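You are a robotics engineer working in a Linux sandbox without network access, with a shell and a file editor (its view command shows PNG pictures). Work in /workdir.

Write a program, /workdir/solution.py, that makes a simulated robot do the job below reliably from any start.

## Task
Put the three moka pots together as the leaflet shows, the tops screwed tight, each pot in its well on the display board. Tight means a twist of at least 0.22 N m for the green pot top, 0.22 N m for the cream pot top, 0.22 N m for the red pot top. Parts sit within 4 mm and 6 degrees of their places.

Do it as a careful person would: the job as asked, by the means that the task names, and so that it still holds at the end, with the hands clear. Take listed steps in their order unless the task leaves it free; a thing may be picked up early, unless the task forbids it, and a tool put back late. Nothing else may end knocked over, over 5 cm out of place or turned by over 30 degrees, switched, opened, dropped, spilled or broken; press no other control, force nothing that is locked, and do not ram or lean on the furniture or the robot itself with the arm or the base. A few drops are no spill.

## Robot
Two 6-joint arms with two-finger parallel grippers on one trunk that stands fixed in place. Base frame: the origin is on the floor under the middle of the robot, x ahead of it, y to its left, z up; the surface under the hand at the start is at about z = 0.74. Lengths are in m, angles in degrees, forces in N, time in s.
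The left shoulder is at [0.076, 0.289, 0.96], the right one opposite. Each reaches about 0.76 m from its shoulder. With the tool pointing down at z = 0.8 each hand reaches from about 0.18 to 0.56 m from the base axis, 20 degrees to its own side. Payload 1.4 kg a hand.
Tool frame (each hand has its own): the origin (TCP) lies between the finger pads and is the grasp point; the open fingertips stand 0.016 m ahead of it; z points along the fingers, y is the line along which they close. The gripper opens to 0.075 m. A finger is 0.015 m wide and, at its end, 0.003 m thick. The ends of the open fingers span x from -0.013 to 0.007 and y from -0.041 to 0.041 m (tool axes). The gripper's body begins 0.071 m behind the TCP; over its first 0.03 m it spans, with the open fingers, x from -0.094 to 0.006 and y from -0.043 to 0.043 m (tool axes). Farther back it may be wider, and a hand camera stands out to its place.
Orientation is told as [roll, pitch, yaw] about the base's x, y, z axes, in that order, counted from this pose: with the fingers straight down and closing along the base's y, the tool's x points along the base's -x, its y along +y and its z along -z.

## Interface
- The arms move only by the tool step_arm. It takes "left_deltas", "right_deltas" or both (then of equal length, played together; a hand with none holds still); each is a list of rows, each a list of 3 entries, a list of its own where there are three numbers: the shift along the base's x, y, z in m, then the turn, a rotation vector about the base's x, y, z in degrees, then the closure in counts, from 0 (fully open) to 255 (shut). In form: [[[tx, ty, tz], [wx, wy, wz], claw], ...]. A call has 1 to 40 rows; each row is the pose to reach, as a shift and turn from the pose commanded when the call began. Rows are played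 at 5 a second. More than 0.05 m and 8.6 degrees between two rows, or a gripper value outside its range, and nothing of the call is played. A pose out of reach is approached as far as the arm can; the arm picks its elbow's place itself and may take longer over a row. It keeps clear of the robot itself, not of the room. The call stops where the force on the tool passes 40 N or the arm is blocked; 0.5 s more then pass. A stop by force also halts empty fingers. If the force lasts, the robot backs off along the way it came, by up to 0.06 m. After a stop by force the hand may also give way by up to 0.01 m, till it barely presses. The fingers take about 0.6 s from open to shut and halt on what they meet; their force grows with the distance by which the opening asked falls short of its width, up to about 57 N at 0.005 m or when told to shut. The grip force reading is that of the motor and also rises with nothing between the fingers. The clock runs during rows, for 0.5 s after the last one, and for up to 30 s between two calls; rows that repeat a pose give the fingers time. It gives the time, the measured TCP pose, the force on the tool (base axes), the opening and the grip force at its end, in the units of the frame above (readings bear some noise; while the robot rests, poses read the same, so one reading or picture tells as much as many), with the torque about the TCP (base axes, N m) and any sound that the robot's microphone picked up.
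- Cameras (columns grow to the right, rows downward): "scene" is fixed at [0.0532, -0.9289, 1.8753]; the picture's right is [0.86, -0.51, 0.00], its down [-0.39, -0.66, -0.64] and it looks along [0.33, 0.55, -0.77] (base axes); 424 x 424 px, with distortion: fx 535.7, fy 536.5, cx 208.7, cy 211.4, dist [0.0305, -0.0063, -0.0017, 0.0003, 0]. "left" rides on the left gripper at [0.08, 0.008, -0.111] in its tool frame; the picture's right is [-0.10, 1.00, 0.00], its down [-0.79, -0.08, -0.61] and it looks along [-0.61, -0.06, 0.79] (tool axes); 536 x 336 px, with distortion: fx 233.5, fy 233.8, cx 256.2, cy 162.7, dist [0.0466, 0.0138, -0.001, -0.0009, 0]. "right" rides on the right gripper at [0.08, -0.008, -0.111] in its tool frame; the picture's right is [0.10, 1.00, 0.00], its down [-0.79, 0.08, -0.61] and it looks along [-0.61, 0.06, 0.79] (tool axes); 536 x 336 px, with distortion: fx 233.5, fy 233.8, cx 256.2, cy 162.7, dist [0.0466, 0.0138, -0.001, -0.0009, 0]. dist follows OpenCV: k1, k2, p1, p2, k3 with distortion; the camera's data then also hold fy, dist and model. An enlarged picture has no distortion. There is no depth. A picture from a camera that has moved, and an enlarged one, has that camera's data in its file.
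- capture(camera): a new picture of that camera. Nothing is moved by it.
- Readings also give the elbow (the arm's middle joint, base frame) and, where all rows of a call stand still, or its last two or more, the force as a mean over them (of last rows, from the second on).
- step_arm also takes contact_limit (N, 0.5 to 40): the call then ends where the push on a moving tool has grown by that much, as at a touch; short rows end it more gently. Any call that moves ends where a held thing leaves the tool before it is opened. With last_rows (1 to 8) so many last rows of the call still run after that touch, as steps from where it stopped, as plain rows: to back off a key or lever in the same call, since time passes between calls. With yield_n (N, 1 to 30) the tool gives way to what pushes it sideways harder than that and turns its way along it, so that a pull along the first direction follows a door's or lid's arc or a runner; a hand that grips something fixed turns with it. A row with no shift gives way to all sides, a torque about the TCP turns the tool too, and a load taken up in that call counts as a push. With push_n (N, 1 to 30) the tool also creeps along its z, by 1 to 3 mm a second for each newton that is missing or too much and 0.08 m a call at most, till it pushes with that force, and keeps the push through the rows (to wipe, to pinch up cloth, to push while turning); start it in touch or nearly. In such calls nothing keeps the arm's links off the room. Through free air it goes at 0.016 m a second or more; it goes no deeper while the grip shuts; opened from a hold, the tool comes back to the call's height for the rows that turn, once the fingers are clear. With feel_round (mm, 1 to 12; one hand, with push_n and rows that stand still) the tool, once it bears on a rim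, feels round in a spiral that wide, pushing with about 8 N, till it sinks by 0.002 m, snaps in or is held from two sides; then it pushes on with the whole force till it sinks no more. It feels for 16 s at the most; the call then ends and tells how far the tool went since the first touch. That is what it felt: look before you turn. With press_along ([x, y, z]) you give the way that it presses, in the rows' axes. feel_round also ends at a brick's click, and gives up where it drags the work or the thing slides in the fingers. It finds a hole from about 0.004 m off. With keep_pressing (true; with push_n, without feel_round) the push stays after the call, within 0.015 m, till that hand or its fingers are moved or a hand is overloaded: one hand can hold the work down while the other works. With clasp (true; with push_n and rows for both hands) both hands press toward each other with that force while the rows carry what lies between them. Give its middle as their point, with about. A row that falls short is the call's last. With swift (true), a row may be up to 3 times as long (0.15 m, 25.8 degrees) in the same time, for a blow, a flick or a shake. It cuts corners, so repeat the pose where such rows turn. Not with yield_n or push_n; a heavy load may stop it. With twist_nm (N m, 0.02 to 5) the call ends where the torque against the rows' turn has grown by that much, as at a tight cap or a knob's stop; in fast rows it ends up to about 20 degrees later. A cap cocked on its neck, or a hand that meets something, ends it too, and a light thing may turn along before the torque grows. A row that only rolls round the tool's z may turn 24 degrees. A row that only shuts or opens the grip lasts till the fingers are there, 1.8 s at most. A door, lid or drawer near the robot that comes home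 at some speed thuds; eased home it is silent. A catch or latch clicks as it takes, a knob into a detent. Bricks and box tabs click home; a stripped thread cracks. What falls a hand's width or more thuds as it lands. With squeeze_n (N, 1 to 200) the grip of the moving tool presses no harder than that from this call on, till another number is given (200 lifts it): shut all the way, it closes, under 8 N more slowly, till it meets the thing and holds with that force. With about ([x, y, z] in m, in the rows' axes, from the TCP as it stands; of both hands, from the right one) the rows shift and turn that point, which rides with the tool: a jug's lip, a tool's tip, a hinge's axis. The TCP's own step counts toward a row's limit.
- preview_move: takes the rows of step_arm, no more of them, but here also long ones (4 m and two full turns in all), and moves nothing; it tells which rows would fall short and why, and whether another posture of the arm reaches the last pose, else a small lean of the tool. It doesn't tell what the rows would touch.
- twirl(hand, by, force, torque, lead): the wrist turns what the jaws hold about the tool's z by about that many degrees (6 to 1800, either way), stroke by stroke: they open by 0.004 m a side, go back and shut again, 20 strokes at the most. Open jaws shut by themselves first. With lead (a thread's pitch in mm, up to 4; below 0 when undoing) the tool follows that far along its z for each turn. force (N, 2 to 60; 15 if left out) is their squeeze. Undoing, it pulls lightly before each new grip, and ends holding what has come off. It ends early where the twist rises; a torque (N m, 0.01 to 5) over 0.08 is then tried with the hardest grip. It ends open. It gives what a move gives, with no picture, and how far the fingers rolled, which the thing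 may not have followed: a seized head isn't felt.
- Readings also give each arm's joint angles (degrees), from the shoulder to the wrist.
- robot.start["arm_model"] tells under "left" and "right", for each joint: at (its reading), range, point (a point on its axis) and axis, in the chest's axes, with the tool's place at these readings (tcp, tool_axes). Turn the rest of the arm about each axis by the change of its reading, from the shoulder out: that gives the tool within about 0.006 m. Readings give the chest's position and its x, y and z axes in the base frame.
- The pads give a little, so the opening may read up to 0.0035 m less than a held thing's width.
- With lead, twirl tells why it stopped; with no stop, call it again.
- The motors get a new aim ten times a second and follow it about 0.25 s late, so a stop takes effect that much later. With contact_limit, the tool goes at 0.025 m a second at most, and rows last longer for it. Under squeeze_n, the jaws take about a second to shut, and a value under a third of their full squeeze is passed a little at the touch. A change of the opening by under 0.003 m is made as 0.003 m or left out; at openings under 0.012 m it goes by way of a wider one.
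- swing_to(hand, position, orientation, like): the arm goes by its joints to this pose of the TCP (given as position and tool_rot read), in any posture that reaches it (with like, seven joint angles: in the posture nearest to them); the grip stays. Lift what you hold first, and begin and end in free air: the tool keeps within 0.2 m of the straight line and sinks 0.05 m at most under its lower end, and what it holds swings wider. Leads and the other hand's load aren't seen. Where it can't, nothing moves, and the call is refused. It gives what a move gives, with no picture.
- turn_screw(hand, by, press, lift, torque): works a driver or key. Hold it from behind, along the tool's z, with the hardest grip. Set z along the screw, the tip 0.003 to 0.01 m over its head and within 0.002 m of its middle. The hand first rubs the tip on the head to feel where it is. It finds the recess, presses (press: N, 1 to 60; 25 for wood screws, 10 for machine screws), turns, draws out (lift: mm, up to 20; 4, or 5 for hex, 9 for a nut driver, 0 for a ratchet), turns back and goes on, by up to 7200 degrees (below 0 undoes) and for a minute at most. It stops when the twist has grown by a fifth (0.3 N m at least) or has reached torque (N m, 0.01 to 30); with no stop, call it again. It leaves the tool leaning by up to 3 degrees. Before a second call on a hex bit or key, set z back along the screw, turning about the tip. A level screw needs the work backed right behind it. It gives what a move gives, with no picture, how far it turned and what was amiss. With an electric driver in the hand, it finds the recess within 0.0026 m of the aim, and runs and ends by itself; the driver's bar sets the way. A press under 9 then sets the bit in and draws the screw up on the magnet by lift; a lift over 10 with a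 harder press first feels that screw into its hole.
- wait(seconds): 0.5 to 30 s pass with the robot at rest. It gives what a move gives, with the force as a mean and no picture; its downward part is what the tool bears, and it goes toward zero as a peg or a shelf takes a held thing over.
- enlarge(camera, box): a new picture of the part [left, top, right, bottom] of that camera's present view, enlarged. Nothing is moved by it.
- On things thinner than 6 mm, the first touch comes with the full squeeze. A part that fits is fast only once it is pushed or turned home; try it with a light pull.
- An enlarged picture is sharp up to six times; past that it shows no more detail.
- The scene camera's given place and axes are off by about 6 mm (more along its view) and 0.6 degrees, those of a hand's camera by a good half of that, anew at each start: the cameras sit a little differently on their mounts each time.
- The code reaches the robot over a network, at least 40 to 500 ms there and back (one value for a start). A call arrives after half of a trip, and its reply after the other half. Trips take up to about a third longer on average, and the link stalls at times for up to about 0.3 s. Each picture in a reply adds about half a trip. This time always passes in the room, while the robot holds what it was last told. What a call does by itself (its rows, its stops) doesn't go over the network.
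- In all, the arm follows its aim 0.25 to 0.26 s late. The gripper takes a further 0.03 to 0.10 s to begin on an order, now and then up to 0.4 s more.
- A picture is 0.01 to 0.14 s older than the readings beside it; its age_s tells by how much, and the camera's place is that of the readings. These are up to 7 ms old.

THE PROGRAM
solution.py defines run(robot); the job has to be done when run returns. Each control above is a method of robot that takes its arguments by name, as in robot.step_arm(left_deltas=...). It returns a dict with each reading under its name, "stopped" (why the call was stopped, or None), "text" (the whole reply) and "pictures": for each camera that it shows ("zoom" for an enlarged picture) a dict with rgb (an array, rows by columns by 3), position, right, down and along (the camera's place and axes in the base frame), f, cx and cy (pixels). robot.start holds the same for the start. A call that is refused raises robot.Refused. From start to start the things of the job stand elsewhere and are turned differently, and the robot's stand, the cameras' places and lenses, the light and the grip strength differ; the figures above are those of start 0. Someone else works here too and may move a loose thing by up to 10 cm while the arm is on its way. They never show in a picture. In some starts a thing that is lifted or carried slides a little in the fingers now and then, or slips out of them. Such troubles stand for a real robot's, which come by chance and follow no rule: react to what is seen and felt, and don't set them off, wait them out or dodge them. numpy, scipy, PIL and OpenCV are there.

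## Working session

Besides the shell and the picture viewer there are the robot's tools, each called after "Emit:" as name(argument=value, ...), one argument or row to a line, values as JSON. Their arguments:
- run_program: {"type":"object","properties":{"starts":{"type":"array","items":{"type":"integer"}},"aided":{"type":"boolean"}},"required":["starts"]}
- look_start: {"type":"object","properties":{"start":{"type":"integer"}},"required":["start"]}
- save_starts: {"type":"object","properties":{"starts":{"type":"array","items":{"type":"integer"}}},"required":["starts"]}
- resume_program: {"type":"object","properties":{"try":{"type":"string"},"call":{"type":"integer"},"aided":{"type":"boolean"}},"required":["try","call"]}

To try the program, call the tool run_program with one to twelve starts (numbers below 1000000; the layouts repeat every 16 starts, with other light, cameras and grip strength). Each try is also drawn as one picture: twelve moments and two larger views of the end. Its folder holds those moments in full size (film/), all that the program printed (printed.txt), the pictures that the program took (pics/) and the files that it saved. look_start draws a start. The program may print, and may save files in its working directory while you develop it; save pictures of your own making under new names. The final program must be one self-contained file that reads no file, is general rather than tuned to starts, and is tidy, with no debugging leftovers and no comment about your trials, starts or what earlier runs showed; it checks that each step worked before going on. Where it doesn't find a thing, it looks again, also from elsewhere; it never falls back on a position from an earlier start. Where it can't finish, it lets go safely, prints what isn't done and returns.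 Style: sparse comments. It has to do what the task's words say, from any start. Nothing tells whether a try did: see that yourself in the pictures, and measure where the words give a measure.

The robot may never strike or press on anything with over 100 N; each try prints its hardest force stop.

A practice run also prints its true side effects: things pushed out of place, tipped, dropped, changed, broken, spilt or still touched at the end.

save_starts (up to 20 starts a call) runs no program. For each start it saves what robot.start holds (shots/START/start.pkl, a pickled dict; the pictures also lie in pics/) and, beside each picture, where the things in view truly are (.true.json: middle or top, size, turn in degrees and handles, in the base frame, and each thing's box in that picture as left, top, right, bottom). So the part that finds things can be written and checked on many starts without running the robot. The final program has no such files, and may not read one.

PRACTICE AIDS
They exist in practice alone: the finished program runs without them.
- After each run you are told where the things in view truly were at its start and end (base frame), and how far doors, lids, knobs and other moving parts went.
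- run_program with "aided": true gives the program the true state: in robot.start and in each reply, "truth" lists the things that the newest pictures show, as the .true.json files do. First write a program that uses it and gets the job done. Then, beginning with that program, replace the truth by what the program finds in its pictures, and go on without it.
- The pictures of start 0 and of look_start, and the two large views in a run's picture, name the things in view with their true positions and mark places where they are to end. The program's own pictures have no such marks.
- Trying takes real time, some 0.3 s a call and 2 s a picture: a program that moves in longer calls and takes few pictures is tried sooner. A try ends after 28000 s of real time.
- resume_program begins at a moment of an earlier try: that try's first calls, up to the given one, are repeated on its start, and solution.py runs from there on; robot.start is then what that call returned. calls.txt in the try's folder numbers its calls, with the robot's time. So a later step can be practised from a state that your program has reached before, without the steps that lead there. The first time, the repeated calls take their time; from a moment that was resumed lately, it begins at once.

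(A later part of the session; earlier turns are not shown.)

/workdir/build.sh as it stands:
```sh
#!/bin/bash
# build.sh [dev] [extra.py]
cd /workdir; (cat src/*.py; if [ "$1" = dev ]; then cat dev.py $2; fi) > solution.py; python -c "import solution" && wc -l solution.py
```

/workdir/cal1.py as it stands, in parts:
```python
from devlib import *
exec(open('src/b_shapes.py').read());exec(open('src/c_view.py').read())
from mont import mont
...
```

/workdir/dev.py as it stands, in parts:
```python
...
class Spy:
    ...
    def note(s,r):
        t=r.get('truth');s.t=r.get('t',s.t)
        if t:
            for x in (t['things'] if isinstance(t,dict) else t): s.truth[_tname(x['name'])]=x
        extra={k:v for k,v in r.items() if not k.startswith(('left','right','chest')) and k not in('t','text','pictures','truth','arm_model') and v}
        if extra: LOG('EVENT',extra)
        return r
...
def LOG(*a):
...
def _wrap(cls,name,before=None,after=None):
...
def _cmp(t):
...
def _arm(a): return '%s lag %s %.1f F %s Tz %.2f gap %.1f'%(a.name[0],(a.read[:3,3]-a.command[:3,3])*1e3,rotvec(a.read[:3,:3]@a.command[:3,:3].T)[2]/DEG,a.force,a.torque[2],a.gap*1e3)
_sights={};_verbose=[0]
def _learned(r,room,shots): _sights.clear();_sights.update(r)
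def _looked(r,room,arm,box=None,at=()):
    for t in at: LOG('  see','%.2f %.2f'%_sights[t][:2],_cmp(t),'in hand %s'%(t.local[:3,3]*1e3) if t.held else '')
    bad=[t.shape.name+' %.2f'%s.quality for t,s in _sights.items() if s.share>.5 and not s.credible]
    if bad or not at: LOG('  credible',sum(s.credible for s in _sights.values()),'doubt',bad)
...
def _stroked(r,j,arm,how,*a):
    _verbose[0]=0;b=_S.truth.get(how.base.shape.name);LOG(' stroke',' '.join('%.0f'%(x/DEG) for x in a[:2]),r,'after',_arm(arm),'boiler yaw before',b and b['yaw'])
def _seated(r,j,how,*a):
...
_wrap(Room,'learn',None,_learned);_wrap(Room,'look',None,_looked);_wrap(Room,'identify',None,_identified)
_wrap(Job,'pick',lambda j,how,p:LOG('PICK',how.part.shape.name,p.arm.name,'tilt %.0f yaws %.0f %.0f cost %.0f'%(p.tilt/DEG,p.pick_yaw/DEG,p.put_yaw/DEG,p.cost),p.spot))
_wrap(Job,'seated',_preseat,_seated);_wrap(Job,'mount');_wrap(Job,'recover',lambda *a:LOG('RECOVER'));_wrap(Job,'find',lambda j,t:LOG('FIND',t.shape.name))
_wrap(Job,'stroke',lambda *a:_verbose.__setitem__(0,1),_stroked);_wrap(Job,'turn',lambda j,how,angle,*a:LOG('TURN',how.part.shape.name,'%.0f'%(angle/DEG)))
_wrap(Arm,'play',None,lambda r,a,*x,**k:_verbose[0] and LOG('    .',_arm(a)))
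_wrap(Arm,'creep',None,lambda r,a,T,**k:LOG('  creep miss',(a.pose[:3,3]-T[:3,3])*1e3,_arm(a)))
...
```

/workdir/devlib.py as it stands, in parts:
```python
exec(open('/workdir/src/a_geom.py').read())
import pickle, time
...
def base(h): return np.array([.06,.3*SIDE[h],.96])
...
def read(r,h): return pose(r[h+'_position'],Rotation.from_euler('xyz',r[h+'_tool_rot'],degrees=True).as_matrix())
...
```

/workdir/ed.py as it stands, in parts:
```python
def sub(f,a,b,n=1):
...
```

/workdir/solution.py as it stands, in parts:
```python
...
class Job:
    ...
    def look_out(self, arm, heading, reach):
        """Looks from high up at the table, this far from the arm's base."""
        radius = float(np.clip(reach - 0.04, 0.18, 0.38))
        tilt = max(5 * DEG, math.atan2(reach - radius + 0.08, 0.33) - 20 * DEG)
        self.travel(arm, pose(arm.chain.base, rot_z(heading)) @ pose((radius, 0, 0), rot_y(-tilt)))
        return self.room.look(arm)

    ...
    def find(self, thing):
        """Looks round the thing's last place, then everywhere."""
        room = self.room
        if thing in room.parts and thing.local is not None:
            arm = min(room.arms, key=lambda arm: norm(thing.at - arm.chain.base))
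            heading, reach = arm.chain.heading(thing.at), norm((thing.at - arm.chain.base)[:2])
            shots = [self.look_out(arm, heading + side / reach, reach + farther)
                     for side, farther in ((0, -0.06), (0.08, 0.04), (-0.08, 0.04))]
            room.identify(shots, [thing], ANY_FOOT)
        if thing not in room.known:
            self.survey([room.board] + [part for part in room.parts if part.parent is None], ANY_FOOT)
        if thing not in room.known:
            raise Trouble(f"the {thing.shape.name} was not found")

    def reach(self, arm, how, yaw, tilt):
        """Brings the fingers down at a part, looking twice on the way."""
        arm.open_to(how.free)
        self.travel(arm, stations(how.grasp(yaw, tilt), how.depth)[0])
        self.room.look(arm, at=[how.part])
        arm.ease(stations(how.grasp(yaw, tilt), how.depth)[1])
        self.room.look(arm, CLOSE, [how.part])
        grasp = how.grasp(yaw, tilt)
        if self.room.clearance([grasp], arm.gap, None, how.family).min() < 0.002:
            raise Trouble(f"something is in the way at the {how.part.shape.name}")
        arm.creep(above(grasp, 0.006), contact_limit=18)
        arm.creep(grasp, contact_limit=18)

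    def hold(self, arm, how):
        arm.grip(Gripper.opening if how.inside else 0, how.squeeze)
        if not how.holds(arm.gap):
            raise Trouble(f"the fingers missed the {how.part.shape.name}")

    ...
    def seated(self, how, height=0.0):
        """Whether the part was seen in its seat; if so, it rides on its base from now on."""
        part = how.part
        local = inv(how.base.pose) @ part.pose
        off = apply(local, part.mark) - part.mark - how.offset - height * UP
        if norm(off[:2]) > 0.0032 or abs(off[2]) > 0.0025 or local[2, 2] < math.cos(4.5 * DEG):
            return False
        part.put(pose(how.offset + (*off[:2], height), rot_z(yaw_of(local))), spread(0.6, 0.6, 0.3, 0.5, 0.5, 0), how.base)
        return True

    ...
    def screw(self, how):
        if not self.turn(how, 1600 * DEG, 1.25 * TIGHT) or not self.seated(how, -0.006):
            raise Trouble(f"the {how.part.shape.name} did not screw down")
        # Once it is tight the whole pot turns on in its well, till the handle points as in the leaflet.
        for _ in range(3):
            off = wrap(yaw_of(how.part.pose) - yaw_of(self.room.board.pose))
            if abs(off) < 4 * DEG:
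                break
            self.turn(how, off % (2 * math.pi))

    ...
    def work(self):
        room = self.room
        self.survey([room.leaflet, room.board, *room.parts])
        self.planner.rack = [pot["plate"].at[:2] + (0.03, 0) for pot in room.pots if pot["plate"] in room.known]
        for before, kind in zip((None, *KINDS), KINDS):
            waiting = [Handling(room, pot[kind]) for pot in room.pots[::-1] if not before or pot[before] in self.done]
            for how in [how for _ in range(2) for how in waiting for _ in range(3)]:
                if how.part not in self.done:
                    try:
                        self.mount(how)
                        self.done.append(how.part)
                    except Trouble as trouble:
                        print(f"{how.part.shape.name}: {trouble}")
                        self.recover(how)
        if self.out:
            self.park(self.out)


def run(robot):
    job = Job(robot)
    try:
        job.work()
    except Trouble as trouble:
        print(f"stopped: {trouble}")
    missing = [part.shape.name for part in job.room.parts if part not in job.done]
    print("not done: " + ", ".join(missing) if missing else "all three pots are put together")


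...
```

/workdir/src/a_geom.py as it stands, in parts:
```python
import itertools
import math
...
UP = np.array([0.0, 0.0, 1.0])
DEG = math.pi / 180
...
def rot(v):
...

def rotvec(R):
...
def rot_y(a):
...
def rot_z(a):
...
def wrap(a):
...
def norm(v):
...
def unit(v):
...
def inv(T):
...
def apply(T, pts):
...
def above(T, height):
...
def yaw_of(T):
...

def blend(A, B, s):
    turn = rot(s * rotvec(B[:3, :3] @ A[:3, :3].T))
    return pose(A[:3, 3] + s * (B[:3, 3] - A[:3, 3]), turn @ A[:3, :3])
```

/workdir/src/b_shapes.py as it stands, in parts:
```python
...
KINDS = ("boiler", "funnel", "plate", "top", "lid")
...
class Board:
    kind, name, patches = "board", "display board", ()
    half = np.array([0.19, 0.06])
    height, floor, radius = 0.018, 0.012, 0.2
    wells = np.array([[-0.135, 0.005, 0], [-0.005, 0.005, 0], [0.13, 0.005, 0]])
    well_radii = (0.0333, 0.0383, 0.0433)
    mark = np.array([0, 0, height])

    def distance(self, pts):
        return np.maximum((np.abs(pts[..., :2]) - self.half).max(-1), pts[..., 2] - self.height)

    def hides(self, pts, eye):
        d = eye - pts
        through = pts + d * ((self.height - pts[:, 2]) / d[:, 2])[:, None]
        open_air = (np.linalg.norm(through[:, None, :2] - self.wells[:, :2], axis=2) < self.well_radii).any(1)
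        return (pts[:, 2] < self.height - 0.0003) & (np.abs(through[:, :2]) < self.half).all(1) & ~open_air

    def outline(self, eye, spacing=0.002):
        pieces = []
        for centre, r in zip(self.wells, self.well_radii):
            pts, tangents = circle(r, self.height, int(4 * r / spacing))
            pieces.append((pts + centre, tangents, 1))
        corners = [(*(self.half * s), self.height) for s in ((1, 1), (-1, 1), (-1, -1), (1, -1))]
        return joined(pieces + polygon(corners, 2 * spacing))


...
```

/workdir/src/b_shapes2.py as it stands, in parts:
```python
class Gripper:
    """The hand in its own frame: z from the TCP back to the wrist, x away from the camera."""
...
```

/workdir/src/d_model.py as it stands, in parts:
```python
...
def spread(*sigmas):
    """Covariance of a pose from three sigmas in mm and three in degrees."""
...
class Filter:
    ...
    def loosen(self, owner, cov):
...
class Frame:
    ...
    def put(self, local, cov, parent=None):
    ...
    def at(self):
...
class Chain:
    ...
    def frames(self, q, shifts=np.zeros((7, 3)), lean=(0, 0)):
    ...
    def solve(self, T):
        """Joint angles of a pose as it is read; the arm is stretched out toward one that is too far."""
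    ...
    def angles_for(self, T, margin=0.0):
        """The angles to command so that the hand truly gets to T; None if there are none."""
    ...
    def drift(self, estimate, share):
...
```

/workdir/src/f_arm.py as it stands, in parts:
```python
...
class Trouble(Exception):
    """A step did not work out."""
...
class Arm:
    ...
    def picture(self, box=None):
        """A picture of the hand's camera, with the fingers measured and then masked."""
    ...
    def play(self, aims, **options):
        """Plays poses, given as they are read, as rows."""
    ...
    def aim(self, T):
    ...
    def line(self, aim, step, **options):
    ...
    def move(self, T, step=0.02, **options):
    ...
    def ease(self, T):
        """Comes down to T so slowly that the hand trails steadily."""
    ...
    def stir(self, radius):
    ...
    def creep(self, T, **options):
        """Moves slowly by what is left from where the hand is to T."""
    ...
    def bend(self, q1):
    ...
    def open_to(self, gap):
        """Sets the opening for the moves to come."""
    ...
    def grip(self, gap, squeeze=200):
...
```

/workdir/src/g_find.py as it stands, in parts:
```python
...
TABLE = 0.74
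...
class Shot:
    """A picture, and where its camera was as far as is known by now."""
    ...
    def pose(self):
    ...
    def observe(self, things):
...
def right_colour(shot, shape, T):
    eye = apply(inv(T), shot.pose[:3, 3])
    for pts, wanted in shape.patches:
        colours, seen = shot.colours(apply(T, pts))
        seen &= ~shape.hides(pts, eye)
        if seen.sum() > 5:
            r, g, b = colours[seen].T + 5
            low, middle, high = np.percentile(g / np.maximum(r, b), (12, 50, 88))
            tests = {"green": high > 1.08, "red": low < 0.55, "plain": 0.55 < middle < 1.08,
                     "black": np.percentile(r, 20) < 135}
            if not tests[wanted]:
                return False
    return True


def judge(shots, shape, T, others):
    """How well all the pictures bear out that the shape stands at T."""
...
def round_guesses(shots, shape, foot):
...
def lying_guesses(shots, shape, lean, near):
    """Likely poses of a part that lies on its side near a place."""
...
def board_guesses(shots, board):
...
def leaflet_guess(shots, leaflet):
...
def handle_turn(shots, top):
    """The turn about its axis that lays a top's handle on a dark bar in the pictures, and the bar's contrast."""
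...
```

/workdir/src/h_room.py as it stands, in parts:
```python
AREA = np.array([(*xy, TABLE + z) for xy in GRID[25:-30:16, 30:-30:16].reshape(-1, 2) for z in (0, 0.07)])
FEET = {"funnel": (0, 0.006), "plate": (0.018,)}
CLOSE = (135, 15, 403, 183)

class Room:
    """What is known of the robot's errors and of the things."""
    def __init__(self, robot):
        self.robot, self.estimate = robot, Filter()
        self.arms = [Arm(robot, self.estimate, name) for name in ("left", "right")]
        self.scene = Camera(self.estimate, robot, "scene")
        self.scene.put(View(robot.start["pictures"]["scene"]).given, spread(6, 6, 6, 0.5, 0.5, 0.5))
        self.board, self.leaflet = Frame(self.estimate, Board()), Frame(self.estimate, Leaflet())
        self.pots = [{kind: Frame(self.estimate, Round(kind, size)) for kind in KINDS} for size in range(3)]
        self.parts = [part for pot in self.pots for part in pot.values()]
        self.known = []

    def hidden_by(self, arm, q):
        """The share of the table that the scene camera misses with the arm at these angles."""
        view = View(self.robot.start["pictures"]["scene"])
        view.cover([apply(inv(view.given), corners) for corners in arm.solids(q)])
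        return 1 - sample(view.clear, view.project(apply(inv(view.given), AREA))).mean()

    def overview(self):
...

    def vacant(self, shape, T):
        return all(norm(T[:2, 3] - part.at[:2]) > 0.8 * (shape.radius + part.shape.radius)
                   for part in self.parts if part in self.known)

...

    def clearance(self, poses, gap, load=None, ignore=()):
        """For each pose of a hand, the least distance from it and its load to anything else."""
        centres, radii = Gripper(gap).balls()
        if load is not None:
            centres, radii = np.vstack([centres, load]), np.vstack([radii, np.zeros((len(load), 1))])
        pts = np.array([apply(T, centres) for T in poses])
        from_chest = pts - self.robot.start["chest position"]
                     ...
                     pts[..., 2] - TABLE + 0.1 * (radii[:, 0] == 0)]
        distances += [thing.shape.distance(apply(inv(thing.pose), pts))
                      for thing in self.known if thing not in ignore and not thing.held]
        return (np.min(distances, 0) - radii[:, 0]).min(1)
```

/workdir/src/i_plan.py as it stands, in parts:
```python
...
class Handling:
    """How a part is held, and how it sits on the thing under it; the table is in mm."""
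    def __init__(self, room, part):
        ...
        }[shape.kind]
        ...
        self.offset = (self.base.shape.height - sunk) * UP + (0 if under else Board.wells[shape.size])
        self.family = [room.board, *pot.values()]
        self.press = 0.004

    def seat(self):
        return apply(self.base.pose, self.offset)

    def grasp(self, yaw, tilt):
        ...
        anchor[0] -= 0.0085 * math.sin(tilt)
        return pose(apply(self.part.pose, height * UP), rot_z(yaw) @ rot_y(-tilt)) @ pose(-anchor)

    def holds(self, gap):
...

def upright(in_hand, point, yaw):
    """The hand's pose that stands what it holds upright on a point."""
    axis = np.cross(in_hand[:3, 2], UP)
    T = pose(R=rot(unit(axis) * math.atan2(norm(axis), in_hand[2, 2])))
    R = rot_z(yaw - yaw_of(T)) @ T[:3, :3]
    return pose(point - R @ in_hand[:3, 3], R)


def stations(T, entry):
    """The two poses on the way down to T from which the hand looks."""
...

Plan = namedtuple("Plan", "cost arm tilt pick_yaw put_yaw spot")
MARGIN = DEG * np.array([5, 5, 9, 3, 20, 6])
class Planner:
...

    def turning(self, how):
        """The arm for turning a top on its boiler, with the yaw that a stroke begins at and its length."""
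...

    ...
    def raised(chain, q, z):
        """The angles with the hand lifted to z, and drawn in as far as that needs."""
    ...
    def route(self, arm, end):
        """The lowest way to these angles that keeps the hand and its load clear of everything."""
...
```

```bash
cd /workdir && python - <<'E'
from ed import sub
sub('g_find.py','''            tests = {"green": high > 1.08, "red": low < 0.55, "plain": 0.55 < middle < 1.08,
                     "black": np.percentile(r, 20) < 135}
''','''            dark = np.percentile(r, 20) < 135
            tests = {"green": high > (1 if dark else 1.08), "red": low < 0.55, "plain": 0.55 < middle < 1.08, "black": dark}
''')
sub('b_shapes.py','''    mark = np.array([0, 0, height])

    def distance''','''    mark = np.array([0, 0, height])

    def distance''')
s=open('src/h_room.py').read();a=s.index("    def vacant(");b=s.index("    def clearance(")
s=s[:a]+'''    def placed(self):
        """All things that stand somewhere, the lost ones where they were seen last."""
        return [thing for thing in self.things if thing.local is not None and not thing.held]

    def lose(self, *things):
        self.known = [thing for thing in self.known if thing not in things]

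    def vacant(self, shape, T, others):
        middle = apply(T, shape.mark / 2)
        return all(norm((middle - apply(part.pose, part.mark / 2))[:2]) > 0.8 * (shape.radius + part.shape.radius)
                   for part in self.parts if part in others and not part.held)

    def adopt(self, shots, guesses, least):
        """Gives each thing the guessed place that the pictures bear out best."""
        scores = [judge(shots, thing.shape, T, self.known) for thing, T, _ in guesses]
        adopted = []
        for score, (thing, T, cov) in sorted(zip(scores, guesses), key=lambda s: -s[0]):
            if score > least and thing not in adopted and self.vacant(thing.shape, T, adopted):
                adopted.append(thing.put(T, cov))
        self.known += adopted

    def guesses(self, shots, part, feet):
        cov = spread(10, 10, 3, 1, 1, 0) if len(feet) > 1 else spread(10, 10, 0.3, 0.05, 0.05, 0)
        return [(part, T, cov) for foot in feet for T in [
            T for T in round_guesses(shots, part.shape, TABLE + foot) if self.vacant(part.shape, T, self.known)][:4]]

    def identify(self, shots, wanted):
        self.lose(*wanted)
        cov = spread(10, 10, 0.3, 0.05, 0.05, 1.5)
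        if self.leaflet in wanted:
            self.adopt(shots, [(self.leaflet, leaflet_guess(some, self.leaflet.shape), cov) for some in (shots[:1], shots)], -1)
        if self.board in wanted:
            self.adopt(shots, [(self.board, T, cov) for T in board_guesses(shots, self.board.shape)], 0.25)
        self.adopt(shots, [guess for part in self.parts if part in wanted
                           for guess in self.guesses(shots, part, self.feet[part])], 0.33)
        self.learn(shots)

    def retrieve(self, shots, part, seat):
        """Finds a lost part near its last place: standing, lying, or fallen into its seat."""
        self.feet[part] = ANY_FOOT
        guesses = self.guesses(shots, part, ANY_FOOT) + [(part, pose(seat), spread(2, 2, 2.5, 3, 3, 0))]
        for lean in part.shape.leans:
            guesses += [(part, T, spread(4, 4, 2, 6, 6, 6)) for T in lying_guesses(shots, part.shape, lean, part.at)
                        if self.vacant(part.shape, T, self.known)][:8]
        self.adopt(shots, [guess for guess in guesses if norm(guess[1][:2, 3] - part.at[:2]) < 0.2], 0.3)
        self.learn(shots)

    def learn(self, shots, handles=True):
        sights = {}
        for shot in shots:
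            for thing, sight in shot.observe([thing for thing in self.known if thing is not self.leaflet]).items():
                if sight.credible or thing not in sights:
                    sights[thing] = sight
        for thing, sight in sights.items():
            if handles and sight.credible and thing.shape.kind == "top":
                turn, contrast = handle_turn(shots, thing)
                if contrast > 0.25:
                    thing.local = thing.local @ pose(R=rot_z(turn))
        return sights

    def look(self, arm, box=None, at=()):
        """Learns from a new picture, which has to show these things about where they are thought to be."""
        shot = Shot(arm.picture(box), arm.camera)
        sights = self.learn([shot], box is None)

        def amiss(thing):
            return thing in sights and sights[thing].share > 0.25 and not sights[thing].credible

        for thing in filter(amiss, at):
            self.estimate.loosen(thing, spread(5, 5, 0, 0, 0, 1) if thing is self.board else spread(5, 5, 4, 6, 6, 0))
            arm.chain.drift(self.estimate, 0.1)
            sights = self.learn([shot], box is None)
            if amiss(thing):
                self.lose(self.board if isinstance(thing.parent, Frame) else thing)
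                raise Trouble(f"the {thing.shape.name} is not where it was")
        return shot

'''+s[b:]
s=s.replace("for thing in self.known if thing not in ignore and not thing.held]","for thing in self.placed() if thing not in ignore]")
s=s.replace('''        self.known = []
''','''        self.things, self.known = [self.leaflet, self.board, *self.parts], []
        self.feet = {part: RACK_FEET.get(part.shape.kind, (0,)) for part in self.parts}
''').replace('''FEET = {"funnel": (0, 0.006), "plate": (0.018,)}
''','''RACK_FEET = {"funnel": (0, 0.006), "plate": (0.018,)}
ANY_FOOT = (0, 0.006, 0.012, 0.019)
''')
open('src/h_room.py','w').write(s)

f='i_plan.py'
sub(f,'''        return pose(apply(self.part.pose, height * UP), rot_z(yaw) @ rot_y(-tilt)) @ pose(-anchor)
''','''        R = righting(self.part.pose).T @ rot_z(yaw) @ rot_y(-tilt)
        return pose(apply(self.part.pose, height * UP), R) @ pose(-anchor)

    def rise(self):
        """How far the part stands above the fingertips that hold it."""
        return self.depth + self.part.shape.radius * norm(self.part.pose[:2, 2])
''')
sub(f,'''def upright(in_hand, point, yaw):
    """The hand's pose that stands what it holds upright on a point."""
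    axis = np.cross(in_hand[:3, 2], UP)
    T = pose(R=rot(unit(axis) * math.atan2(norm(axis), in_hand[2, 2])))
    R = rot_z(yaw - yaw_of(T)) @ T[:3, :3]
''','''def upright(in_hand, point, yaw):
    """The hand's pose that stands what it holds upright on a point."""
    R = rot_z(yaw - yaw_of(righting(in_hand))) @ righting(in_hand)
''')
sub('a_geom.py','''def blend(''','''def righting(T):
    """The least turn that stands the z axis of a pose upright."""
    axis = np.cross(T[:3, 2], UP)
    return rot(unit(axis) * math.atan2(norm(axis), T[2, 2]))


def blend(''')
s=open('src/'+f).read();a=s.index("Plan = namedtuple");b=s.index("    def turning(")
s=s[:a]+'''Plan = namedtuple("Plan", "cost arm yaw tilt")
MARGIN = DEG * np.array([5, 5, 9, 3, 20, 6])


class Planner:
    def __init__(self, room):
        self.room = room
        self.rack = []

    def stance(self, arm, point, hand_at, entry, gap, load, ignore, reserve=1.0):
        """The cost and the yaw of the best way to come down on a point."""
        options = [(math.inf, 0.0)]
        for yaw in arm.chain.heading(point) + DEG * np.arange(-110, 111, 10):
            poses = [hand_at(yaw), *stations(hand_at(yaw), entry)]
            angles = (arm.chain.angles_for(T, reserve * MARGIN) for T in poses if abs(T[2, 1]) < 0.1)
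            angles = list(itertools.takewhile(lambda q: q is not None, angles))
            clear = self.room.clearance(poses, gap, load, ignore).min() if len(angles) == len(poses) else 0
            if clear > 0.004 * reserve:
                elbow, lean, roll = np.min(angles, 0)[2] / DEG, *np.abs(angles[0][4:]) / DEG
                options.append((0.1 * roll + 0.3 * lean + 0.5 * max(0, -30 - elbow) + 3000 * max(0, 0.015 - clear), yaw))
        return min(options)

    def put_stance(self, arm, how, in_hand, spot, reserve=1.0):
        point, entry = (how.seat(), how.entry) if spot is None else (spot, 0)
        ignore = [how.part] + (how.stack() if spot is None else [])
        return self.stance(arm, point, lambda yaw: upright(in_hand, point, yaw), entry,
                           max(how.width, how.free), apply(in_hand, how.part.shape.hull), ignore, reserve)

    def spots(self, how, arm):
        """Free places on the table, those first that are handiest for this arm and for the one at the seat."""
        pts = np.array([(x, y, TABLE) for x in np.arange(0.23, 0.58, 0.02) for y in np.arange(-0.5, 0.5, 0.02)])
        free = [thing.shape.distance(apply(inv(thing.pose), pts)) for thing in self.room.placed() if thing is not how.part]
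        free += [np.linalg.norm(pts[:, :2] - xy, axis=1) - 0.09 for xy in self.rack]
        pts = pts[np.min(free, 0) > np.abs(how.part.shape.hull).max() + 0.015]
        bases = [a.chain.base[:2] for a in (arm, self.room.nearest_arm(how.seat()))]
        return sorted(pts, key=lambda p: max(abs(norm(p[:2] - base) - 0.3) for base in bases))[:24:4]

    def taking(self, how):
        """The best grasp that brings a part to its seat or, failing that, to a place for a second grasp."""
        best, part = Plan(math.inf, None, None, None), how.part
        tilts = sorted(range(0 if part.pose[2, 2] > 0.9 else -30, how.max_tilt + 1, 5), key=abs)
        for spot in [None] + self.spots(how, self.room.nearest_arm(part.at)):
            for tilt, arm in itertools.product(tilts, self.room.arms):
                if abs(tilt) < best.cost:
                    grasp = functools.partial(how.grasp, tilt=tilt * DEG)
                    cost, yaw = self.stance(arm, part.at, grasp, how.rise(), max(how.width, how.free), None, [part, *how.stack()])
                    if abs(tilt) + cost < best.cost:
                        cost += self.put_stance(arm, how, inv(grasp(yaw)) @ part.pose, spot)[0]
                    if abs(tilt) + cost < best.cost:
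                        best = Plan(abs(tilt) + cost, arm, yaw, tilt * DEG)
            if best.arm:
                return best
        raise Trouble(f"no way was found to take the {part.shape.name}")

    def putting(self, arm, how, spots):
        """The first of the spots (None is the seat) where the held part can be put, with the yaw for it."""
        for spot in spots:
            cost, yaw = self.put_stance(arm, how, how.part.local, spot, 0.6)
            if cost < math.inf:
                return spot, yaw
        raise Trouble(f"no way was found to put the {how.part.shape.name} down")

    def beside(self, arm, part, T):
        """A pose near T from which the held part does not hide what lies under T."""
        load = apply(part.local, part.shape.hull)
        for side, back in ((0.1, 0.03), (0.12, 0.08), (0.07, 0)):
            for aside in sorted((T @ pose((0, y, back)) for y in (-side, side)), key=lambda P: norm(P[:3, 3] - arm.pose[:3, 3])):
                if arm.chain.angles_for(aside, MARGIN) is not None and self.room.clearance([aside], arm.gap, load)[0] > 0.025:
                    return aside
        return T

'''+s[b:]
s=s.replace('''        self.family = [room.board, *pot.values()]
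''','').replace('''    def seat(self):''','''    def stack(self):
        """The things under the seat."""
        things = [self.base]
        while things[-1].parent:
            things.append(things[-1].parent)
        return things

    def seat(self):''')
open('src/'+f,'w').write(s)
sub('h_room.py','''    def hidden_by(''','''    def nearest_arm(self, point):
        return min(self.arms, key=lambda arm: norm(point - arm.chain.base))

    def hidden_by(''')
sub('a_geom.py','import itertools','import functools\nimport itertools')
E
cat > src/j_job.py <<'E'


# ---------------------------------------------------------------- the job

TIGHT = 0.22
THREAD = 0.006
LOOKOUTS = ((20, 0.22), (10, 0.5), (-25, 0.5), (-55, 0.3), (-25, 0.22))


def folded(arm, swing=50):
    return DEG * np.array([swing * arm.side, -15, 25, -10, 0, 0])


class Job:
    def __init__(self, robot):
        self.room = Room(robot)
        self.planner = Planner(self.room)
        self.out = None
        self.done = []

    def park(self, arm, swing=50):
        for stop in self.planner.route(arm, folded(arm, swing)):
            arm.bend(stop)
        if self.out is arm:
            self.out = None

    def travel(self, arm, T):
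        if self.out not in (None, arm):
            self.park(self.out)
        self.out = arm
        arm.chain.drift(self.room.estimate, 0.03)
        for stop in self.planner.route(arm, arm.chain.solve(arm.aim(T))):
            arm.bend(stop)

    def rise(self, arm, height):
        q = self.planner.raised(arm.chain, arm.chain.solve(arm.command), arm.pose[2, 3] + height)
        arm.line(arm.chain.frames(q)[6], 0.008)

    def look_out(self, arm, heading, reach):
        """Looks from high up at the table, this far from the arm's base."""
        radius = float(np.clip(reach - 0.04, 0.18, 0.38))
        tilt = max(5 * DEG, math.atan2(reach - radius + 0.08, 0.33) - 20 * DEG)
        self.travel(arm, pose(arm.chain.base, rot_z(heading)) @ pose((radius, 0, 0), rot_y(-tilt)))
        return self.room.look(arm)

    def survey(self, wanted):
        room = self.room
        for arm in sorted(room.arms, key=lambda arm: arm is not self.out):
            self.park(arm, min((50, 80, 110, 135), key=lambda s: room.hidden_by(arm, folded(arm, s)) + 4e-5 * s))
        shots = [room.overview()]
        room.identify(shots, wanted)
        shots += [self.look_out(arm, swing * arm.side * DEG, reach) for arm in room.arms for swing, reach in LOOKOUTS]
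        room.identify(shots, wanted)

    def find(self, thing, how):
        """Looks round the thing's last place, then everywhere."""
        room = self.room
        if thing is how.part and thing.local is not None:
            arm = room.nearest_arm(thing.at)
            arm.open_to(Gripper.opening)
            heading, reach = arm.chain.heading(thing.at), norm((thing.at - arm.chain.base)[:2])
            room.retrieve([self.look_out(arm, heading + side / reach, reach + farther)
                           for side, farther in ((0, 0.03), (0.09, -0.05), (0, -0.13), (-0.09, -0.05))], thing, how.seat())
        if thing not in room.known:
            self.survey([other for other in (room.board, *room.parts) if other.parent is None])
        if thing not in room.known:
            raise Trouble(f"the {thing.shape.name} was not found")

    def reach(self, arm, how, yaw, tilt):
        """Brings the fingers down at a part, looking twice on the way."""
        arm.open_to(how.free)
        self.travel(arm, stations(how.grasp(yaw, tilt), how.rise())[0])
        self.room.look(arm, at=[how.part])
        arm.ease(stations(how.grasp(yaw, tilt), how.rise())[1])
        self.room.look(arm, CLOSE, [how.part])
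        grasp = how.grasp(yaw, tilt)
        if self.room.clearance([grasp], arm.gap, None, [how.part, *how.stack()])[0] < 0.002:
            raise Trouble(f"something is in the way at the {how.part.shape.name}")
        arm.creep(above(grasp, 0.006), contact_limit=18)
        arm.creep(grasp, contact_limit=18)

    def hold(self, arm, how):
        arm.grip(Gripper.opening if how.inside else 0, how.squeeze)
        if not how.holds(arm.gap):
            raise Trouble(f"the fingers missed the {how.part.shape.name}")

    def pick(self, how):
        _, arm, yaw, tilt = self.planner.taking(how)
        self.reach(arm, how, yaw, tilt)
        self.hold(arm, how)
        part = how.part.put(inv(arm.pose) @ how.part.pose, spread(1.5, 1.5, 1, 2, 3, 2), arm.chain)
        heights = np.arange(0.02, 0.09, 0.01)
        clear = self.room.clearance([above(arm.pose, h) for h in heights], arm.gap, apply(part.local, part.shape.hull))
        self.rise(arm, heights[np.argmax(clear > 0.004)])

    def check(self, arm, how, box, *others):
        """Makes sure of the part in the hand, which may have slid."""
        if not how.holds(arm.gap):
            raise Trouble(f"the {how.part.shape.name} slipped")
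        self.room.estimate.loosen(how.part, spread(1.5, 0.3, 1.5, 1, 3, 0))
        self.room.look(arm, box, [how.part, *others])

    def place(self, arm, how, spots):
        part = how.part
        spot, yaw = self.planner.putting(arm, how, spots)
        entry, short = (how.entry, how.short) if spot is None else (0, -0.0005)

        def goal():
            return how.seat() if spot is None else spot

        def hand(height=0.0):
            return upright(part.local, goal() + height * UP, yaw)

        if spot is None:
            self.travel(arm, self.planner.beside(arm, part, stations(hand(), entry)[0]))
            self.check(arm, how, None, how.base)
        self.travel(arm, stations(hand(), entry)[0])
        self.check(arm, how, None)
        for _ in range(3):
            arm.ease(stations(hand(), entry)[1])
            self.check(arm, how, CLOSE)
            arm.creep(hand(entry + 0.003))
            arm.creep(hand(short))
            if part.at[2] - goal()[2] > short + 0.0028:
                arm.stir(0.004)
            if part.at[2] - goal()[2] < short + 0.0028:
                break
        self.let_go(arm, how, goal())
        self.room.look(arm, CLOSE, [part])

    def let_go(self, arm, how, place):
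        arm.grip(how.free)
        how.part.put(pose(place, rot_z(yaw_of(how.part.pose))), spread(2, 2, 2.5, 3, 3, 0))
        self.rise(arm, how.depth + 0.012)

    def seated(self, how, height=0.0):
        """Whether the part was seen in its seat; if so, it rides on its base from now on."""
        part = how.part
        local = inv(how.base.pose) @ part.pose
        off = apply(local, part.mark) - part.mark - how.offset - height * UP
        if norm(off[:2]) > 0.0032 or abs(off[2]) > 0.0025 or local[2, 2] < math.cos(4.5 * DEG):
            return False
        part.put(pose(how.offset + (*off[:2], height), rot_z(yaw_of(local))), spread(0.6, 0.6, 0.3, 0.5, 0.5, 0), how.base)
        return True

    def stroke(self, arm, how, yaw, angle):
        """Turns a top clockwise, pressing it down so that its well brakes the boiler; gives the last twist."""
        push, twists = 24 - 2 * how.part.shape.size, []
        self.hold(arm, how)
        turns = np.linspace(0, angle, math.ceil(angle / DEG / 8) + 1)
        for chunk in np.array_split(turns, math.ceil(len(turns) / 5)):
            arm.play([arm.aim(above(how.grasp(yaw - turn, 0), -how.press)) for turn in chunk])
            how.press = float(np.clip(how.press + (push - arm.force[2]) / 4000, 0.002, 0.025))
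            twists.append(arm.torque[2])
        arm.move(how.grasp(yaw - angle, 0))
        arm.grip(how.free)
        how.part.local = how.part.local @ pose(R=rot_z(-angle))
        for thing, cov in ((self.room.board, spread(1, 1, 0, 0, 0, 0.5)), (how.base, spread(1, 1, 0, 0, 0, 0)),
                           (how.part, spread(0.5, 0.5, 1.5, 0.5, 0.5, 0))):
            self.room.estimate.loosen(thing, cov)
        return np.mean(twists[-3:]) - max(arm.torque[2], 0)

    def turn(self, how):
        """Screws a top tight, then turns the whole pot on in its well till the handle points as in the leaflet."""
        arm, yaw, span = self.planner.turning(how)
        self.reach(arm, how, yaw, 0)
        for _ in range(10):
            angle = min(span, self.askew(how) % (2 * math.pi)) if how.tight else span
            how.tight |= self.stroke(arm, how, yaw, angle) > 1.25 * TIGHT
            if how.tight and abs(self.askew(how)) < 2 * DEG:
                break
            arm.play([arm.aim(how.grasp(y, 0)) for y in np.linspace(yaw - angle, yaw, math.ceil(angle / DEG / 8) + 1)])
            self.room.look(arm, CLOSE, [how.part])
            arm.move(how.grasp(yaw, 0))
        self.rise(arm, how.depth + 0.012)
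        yaw = max((yaw, yaw - span), key=lambda y: abs(wrap(yaw_of(how.part.pose) - y)))
        self.travel(arm, stations(how.grasp(yaw, 0), how.depth)[0])
        self.room.look(arm, at=[how.part])

    def askew(self, how):
        return wrap(yaw_of(how.part.pose) - yaw_of(self.room.board.pose))

    def screw(self, how):
        self.turn(how)
        how.tight = how.tight and self.seated(how, -THREAD)
        if not how.tight:
            raise Trouble(f"the {how.part.shape.name} did not screw down")
        for _ in range(2):
            if abs(self.askew(how)) > 4 * DEG:
                self.turn(how)

    def mount(self, how):
        part = how.part
        for _ in range(4):
            for thing in (self.room.board, part):
                if thing not in self.room.known:
                    self.find(thing, how)
            if not part.held:
                if part.parent is how.base or self.seated(how):
                    return self.screw(how) if how.inside else None
                self.pick(how)
            self.place(self.out, how, [None, *self.planner.spots(how, self.out)])
        raise Trouble(f"the {part.shape.name} did not go into its place")

    def set_down(self, arm, how):
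        """Lowers what the hand holds on to a free place, by touch."""
        spot, yaw = self.planner.putting(arm, how, self.planner.spots(how, arm))
        T = upright(how.part.local, spot, yaw)
        self.travel(arm, stations(T, 0)[0])
        with contextlib.suppress(Stopped):
            arm.move(above(T, 0.015), 0.004, contact_limit=10)
            arm.move(above(T, -0.002), 0.004, contact_limit=10)
        self.let_go(arm, how, spot)

    def recover(self, how, last):
        arm, part = self.out, how.part
        if part.held and not how.holds(arm.gap):
            self.room.lose(part.put(pose((*part.at[:2], TABLE)), spread(50, 50, 0, 0, 0, 0)))
        if part.held:
            if last or part not in self.room.known:
                self.set_down(arm, how)
        elif arm:
            arm.grip(how.free)
            self.rise(arm, how.depth + 0.02)

    def attempt(self, how, times):
        for left in range(times, 0, -1):
            try:
                self.mount(how)
                return self.done.append(how.part)
            except Trouble as trouble:
                print(f"{how.part.shape.name}: {trouble}")
                self.recover(how, left == 1)

    def work(self):
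        room = self.room
        self.survey(room.things)
        self.planner.rack = [pot["plate"].at[:2] + (0.03, 0) for pot in room.pots if pot["plate"] in room.known]
        for before, kind in zip((None, *KINDS), KINDS):
            for pot in 2 * room.pots[::-1]:
                if pot[kind] not in self.done and (not before or pot[before] in self.done):
                    self.attempt(Handling(room, pot[kind]), 3)
        if self.out:
            self.park(self.out)


def run(robot):
    job = Job(robot)
    try:
        job.work()
    except Trouble as trouble:
        print(f"stopped: {trouble}")
    missing = [part.shape.name for part in job.room.parts if part not in job.done]
    print("not done: " + ", ".join(missing) if missing else "all three pots are put together")
E
sed -i 's/^import functools$/import contextlib\nimport functools/' src/a_geom.py
python - <<'E'
from ed import sub
f='/workdir/dev.py'
sub(f,'''_wrap(Job,'pick',lambda j,how,p:LOG('PICK',how.part.shape.name,p.arm.name,'tilt %.0f yaws %.0f %.0f cost %.0f'%(p.tilt/DEG,p.pick_yaw/DEG,p.put_yaw/DEG,p.cost),p.spot))''','''_wrap(Planner,'taking',None,lambda p,j,how:LOG('PICK',how.part.shape.name,p.arm.name,'tilt %.0f yaw %.0f cost %.0f'%(p.tilt/DEG,p.yaw/DEG,p.cost)))
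_wrap(Planner,'putting',None,lambda p,j,*a:LOG(' put',p[0] if p[0] is None else p[0]*1e3,'yaw %.0f'%(p[1]/DEG)))
_wrap(Room,'retrieve',None,lambda r,room,shots,t,s:LOG('retrieve',t in room.known,_cmp(t)))''')
sub(f,"lambda j,t:LOG('FIND'","lambda j,t,h:LOG('FIND'")
sub(f,"lambda j,how,angle,*a:LOG('TURN',how.part.shape.name,'%.0f'%(angle/DEG))","lambda j,how:LOG('TURN',how.part.shape.name)")
sub(f,"def _learned(r,room,shots):","def _learned(r,room,*a):")
sub(f,"'%.2f %.2f'%_sights[t][:2]","'%.2f %.2f'%_sights.get(t,(0,0))[:2]")
sub(f,'''_verbose[0] and LOG('    .',_arm(a))''','''_tw.append('%.2f/%.1f/%.0f'%(a.torque[2],rotvec(a.read[:3,:3]@a.command[:3,:3].T)[2]/DEG,a.force[2]))''')
sub(f,"lambda *a:_verbose.__setitem__(0,1)","lambda *a:_tw.clear()")
sub(f,"_sights={};_verbose=[0]","_sights={};_tw=[]")
sub(f,"_verbose[0]=0;b=","b=")
sub(f,''',r,'after',_arm(arm),'boiler yaw before',b and b['yaw'])''',''','%.2f'%r,*_tw[1:],'press %.0f'%(how.press*1e3),'boiler yaw before',b and b['yaw'])''')
sub(f,"'truth','arm_model')","'truth','arm_model','stops so far')")
E
./build.sh dev
```

```text
1684 solution.py
```

Emit:
run_program(
  starts=[39,35,32],
  aided=true,
)

```text
start 39: the program ran to its end; ended at 1995 s after 1367 calls; force stops 0; side effects: none; picture: runs/020_start39/film.png
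truly, at the start (base frame, m): beech display board middle [0.275, -0.072, 0.749], turned -94.0 degrees; small boiler middle [0.43, 0.15, 0.766], turned -70.0 degrees; small coffee funnel middle [0.479, -0.171, 0.768], turned -99.0 degrees; small filter plate middle [0.431, -0.001, 0.762], turned -99.0 degrees; green pot lid middle [0.256, -0.494, 0.754], turned 106.0 degrees; medium boiler middle [0.344, 0.286, 0.77], turned 150.0 degrees; medium coffee funnel middle [0.536, 0.084, 0.766], turned 102.0 degrees; medium filter plate middle [0.418, -0.08, 0.762], turned -99.0 degrees; cream pot lid middle [0.301, 0.397, 0.754], turned 118.0 degrees; large boiler middle [0.473, 0.315, 0.774], turned 108.0 degrees; large coffee funnel middle [0.541, 0.167, 0.77], turned -164.0 degrees; large filter plate middle [0.406, -0.159, 0.762], turned -99.0 degrees; red pot lid middle [0.441, 0.436, 0.754], turned 72.0 degrees; green pot top middle [0.393, -0.517, 0.773], turned -111.0 degrees; cream pot top middle [0.308, -0.375, 0.777], turned -180.0 degrees; red pot top middle [0.465, -0.3, 0.781], turned -1.0 degrees
truly, at the end (base frame, m): beech display board middle [0.275, -0.073, 0.749], turned -94.0 degrees; small boiler middle [0.217, 0.407, 0.768], turned 112.0 degrees; small filter plate middle [0.301, 0.074, 0.758], turned -67.0 degrees; green pot lid middle [0.256, -0.494, 0.754], turned 106.0 degrees; medium boiler middle [0.28, -0.067, 0.782], turned 104.0 degrees; medium coffee funnel middle [0.28, -0.068, 0.787], turned 69.0 degrees; medium filter plate middle [0.282, -0.069, 0.814], turned -86.0 degrees; cream pot lid middle [0.304, 0.395, 0.754], turned 116.0 degrees; large boiler middle [0.272, -0.203, 0.786], turned 39.0 degrees; large coffee funnel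 middle [0.272, -0.203, 0.791], turned 142.0 degrees; large filter plate middle [0.271, -0.203, 0.822], turned -119.0 degrees; red pot lid middle [0.441, 0.436, 0.754], turned 72.0 degrees; green pot top middle [0.393, -0.517, 0.773], turned -111.0 degrees; cream pot top middle [0.341, -0.396, 0.777], turned 179.0 degrees; red pot top middle [0.482, -0.338, 0.781], turned -5.0 degrees
medium boiler: the medium boiler is not where it was
small plate: the small funnel is not where it was
small plate: the small plate slipped
small plate: the fingers missed the small plate
small plate: the fingers missed the small plate
small plate: the fingers missed the small plate
small plate: the fingers missed the small plate
red top: the red top did not go into its place
red top: the red top did not go into its place
red top: the red top did not go into its place
cream top: the cream top did not go into its place
cream top: the cream top did not go into its place
cream top: the cream top did not go into its place
red top: the red top did not go into its place
red top: the red top did not go into its place
red top: the red top did not go into its place
cream top: the cream top did not go into its place
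cream top: the cream top did not go into its place
cream top: the cream top did not go into its place
not done: small plate, green top, green lid, cream top, cream lid, red top, red lid

start 35: the program ran to its end; ended at 2255 s after 1316 calls; force stops 0; side effects: mo small top on the floor; mo medium top on the floor; picture: runs/020_start35/film.png
truly, at the start (base frame, m): beech display board middle [0.358, -0.087, 0.749], turned -92.0 degrees; small boiler middle [0.502, 0.079, 0.766], turned -117.0 degrees; small coffee funnel middle [0.576, -0.196, 0.768], turned -87.0 degrees; small filter plate middle [0.494, -0.04, 0.762], turned -87.0 degrees; green pot lid middle [0.33, -0.544, 0.754], turned 102.0 degrees; medium boiler middle [0.335, 0.179, 0.77], turned -117.0 degrees; medium coffee funnel middle [0.604, 0.072, 0.766], turned -59.0 degrees; medium filter plate middle [0.498, -0.12, 0.762], turned -87.0 degrees; cream pot lid middle [0.339, 0.326, 0.754], turned 18.0 degrees; large boiler middle [0.49, 0.205, 0.774], turned -99.0 degrees; large coffee funnel middle [0.572, -0.117, 0.776], turned -87.0 degrees; large filter plate middle [0.502, -0.2, 0.762], turned -87.0 degrees; red pot lid middle [0.722, 0.218, 0.754], turned 93.0 degrees; green pot top middle [0.541, -0.306, 0.773], turned 0.0 degrees; cream pot top middle [0.445, -0.466, 0.777], turned -79.0 degrees; red pot top middle [0.627, -0.415, 0.781], turned -33.0 degrees
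truly, at the end (base frame, m): beech display board middle [0.359, -0.087, 0.749], turned -92.0 degrees; small boiler middle [0.367, 0.048, 0.778], turned 119.0 degrees; small filter plate middle [0.368, 0.05, 0.806], turned -73.0 degrees; green pot lid middle [0.33, -0.544, 0.754], turned 102.0 degrees; medium boiler middle [0.364, -0.082, 0.782], turned -34.0 degrees; medium filter plate middle [0.363, -0.081, 0.814], turned -141.0 degrees; cream pot lid middle [0.339, 0.326, 0.754], turned 18.0 degrees; large boiler middle [0.361, -0.216, 0.786], turned -147.0 degrees; large coffee funnel middle [0.361, -0.216, 0.791], turned -91.0 degrees; large filter plate middle [0.361, -0.216, 0.822], turned -124.0 degrees; red pot lid middle [0.722, 0.218, 0.754], turned 93.0 degrees; cream pot top middle [-0.366, -1.092, 0.028], turned -155.0 degrees; red pot top middle [0.361, -0.391, 0.781], turned -39.0 degrees
red top: the red top did not go into its place
red top: the red top did not go into its place
red top: the red top did not go into its place
cream top: the cream top is not where it was
cream top: the cream top was not found
cream top: the cream top was not found
green top: the green top is not where it was
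green top: the green top was not found
green top: the green top was not found
red top: the red top did not go into its place
red top: the red top did not go into its place
red top: the red top did not go into its place
cream top: the cream top was not found
cream top: the cream top was not found
cream top: the cream top was not found
green top: the green top was not found
green top: the green top was not found
green top: the green top was not found
not done: green top, green lid, cream top, cream lid, red top, red lid

start 32: the program ran to its end; ended at 2737 s after 1418 calls; force stops 0; side effects: mo small top on the floor; picture: runs/020_start32/film.png
truly, at the start (base frame, m): beech display board middle [0.355, -0.156, 0.749], turned -93.0 degrees; small boiler middle [0.558, 0.042, 0.766], turned -31.0 degrees; small coffee funnel middle [0.638, -0.257, 0.762], turned -94.0 degrees; small filter plate middle [0.484, -0.089, 0.762], turned -87.0 degrees; green pot lid middle [0.403, -0.566, 0.754], turned 165.0 degrees; medium boiler middle [0.327, 0.13, 0.77], turned -156.0 degrees; medium coffee funnel middle [0.485, 0.139, 0.766], turned -80.0 degrees; medium filter plate middle [0.489, -0.169, 0.762], turned -87.0 degrees; cream pot lid middle [0.36, 0.243, 0.754], turned -81.0 degrees; large boiler middle [0.697, 0.085, 0.774], turned 73.0 degrees; large coffee funnel middle [0.563, -0.164, 0.776], turned -87.0 degrees; large filter plate middle [0.494, -0.249, 0.762], turned -87.0 degrees; red pot lid middle [0.571, 0.239, 0.754], turned -96.0 degrees; green pot top middle [0.576, -0.369, 0.773], turned -26.0 degrees; cream pot top middle [0.396, -0.447, 0.777], turned -156.0 degrees; red pot top middle [0.54, -0.53, 0.781], turned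 58.0 degrees
truly, at the end (base frame, m): beech display board middle [0.355, -0.156, 0.749], turned -93.0 degrees; small boiler middle [0.369, -0.022, 0.778], turned -50.0 degrees; small filter plate middle [0.368, -0.022, 0.806], turned 34.0 degrees; green pot lid middle [0.403, -0.566, 0.754], turned 165.0 degrees; medium boiler middle [0.36, -0.152, 0.782], turned 173.0 degrees; medium filter plate middle [0.359, -0.15, 0.814], turned -68.0 degrees; cream pot lid middle [0.36, 0.243, 0.754], turned -81.0 degrees; large boiler middle [0.353, -0.287, 0.786], turned 38.0 degrees; large coffee funnel middle [0.353, -0.286, 0.791], turned -95.0 degrees; large filter plate middle [0.352, -0.284, 0.822], turned -53.0 degrees; red pot lid middle [0.571, 0.239, 0.754], turned -96.0 degrees; green pot top middle [0.353, -0.24, 0.025], turned 50.0 degrees; cream pot top middle [0.417, -0.452, 0.777], turned -156.0 degrees; red pot top middle [0.275, -0.502, 0.781], turned 26.0 degrees
red top: the red top did not go into its place
red top: the red top did not go into its place
red top: the red top did not go into its place
cream top: the cream top did not go into its place
cream top: the cream top did not go into its place
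cream top: the cream top did not go into its place
green top: the green top is not where it was
green top: the green top is not where it was
green top: the green top was not found
red top: the red top did not go into its place
red top: the red top did not go into its place
red top: the red top did not go into its place
cream top: the cream top did not go into its place
cream top: the cream top did not go into its place
cream top: the cream top did not go into its place
green top: the green top was not found
green top: the green top was not found
green top: the green top was not found
not done: green top, green lid, cream top, cream lid, red top, red lid
```

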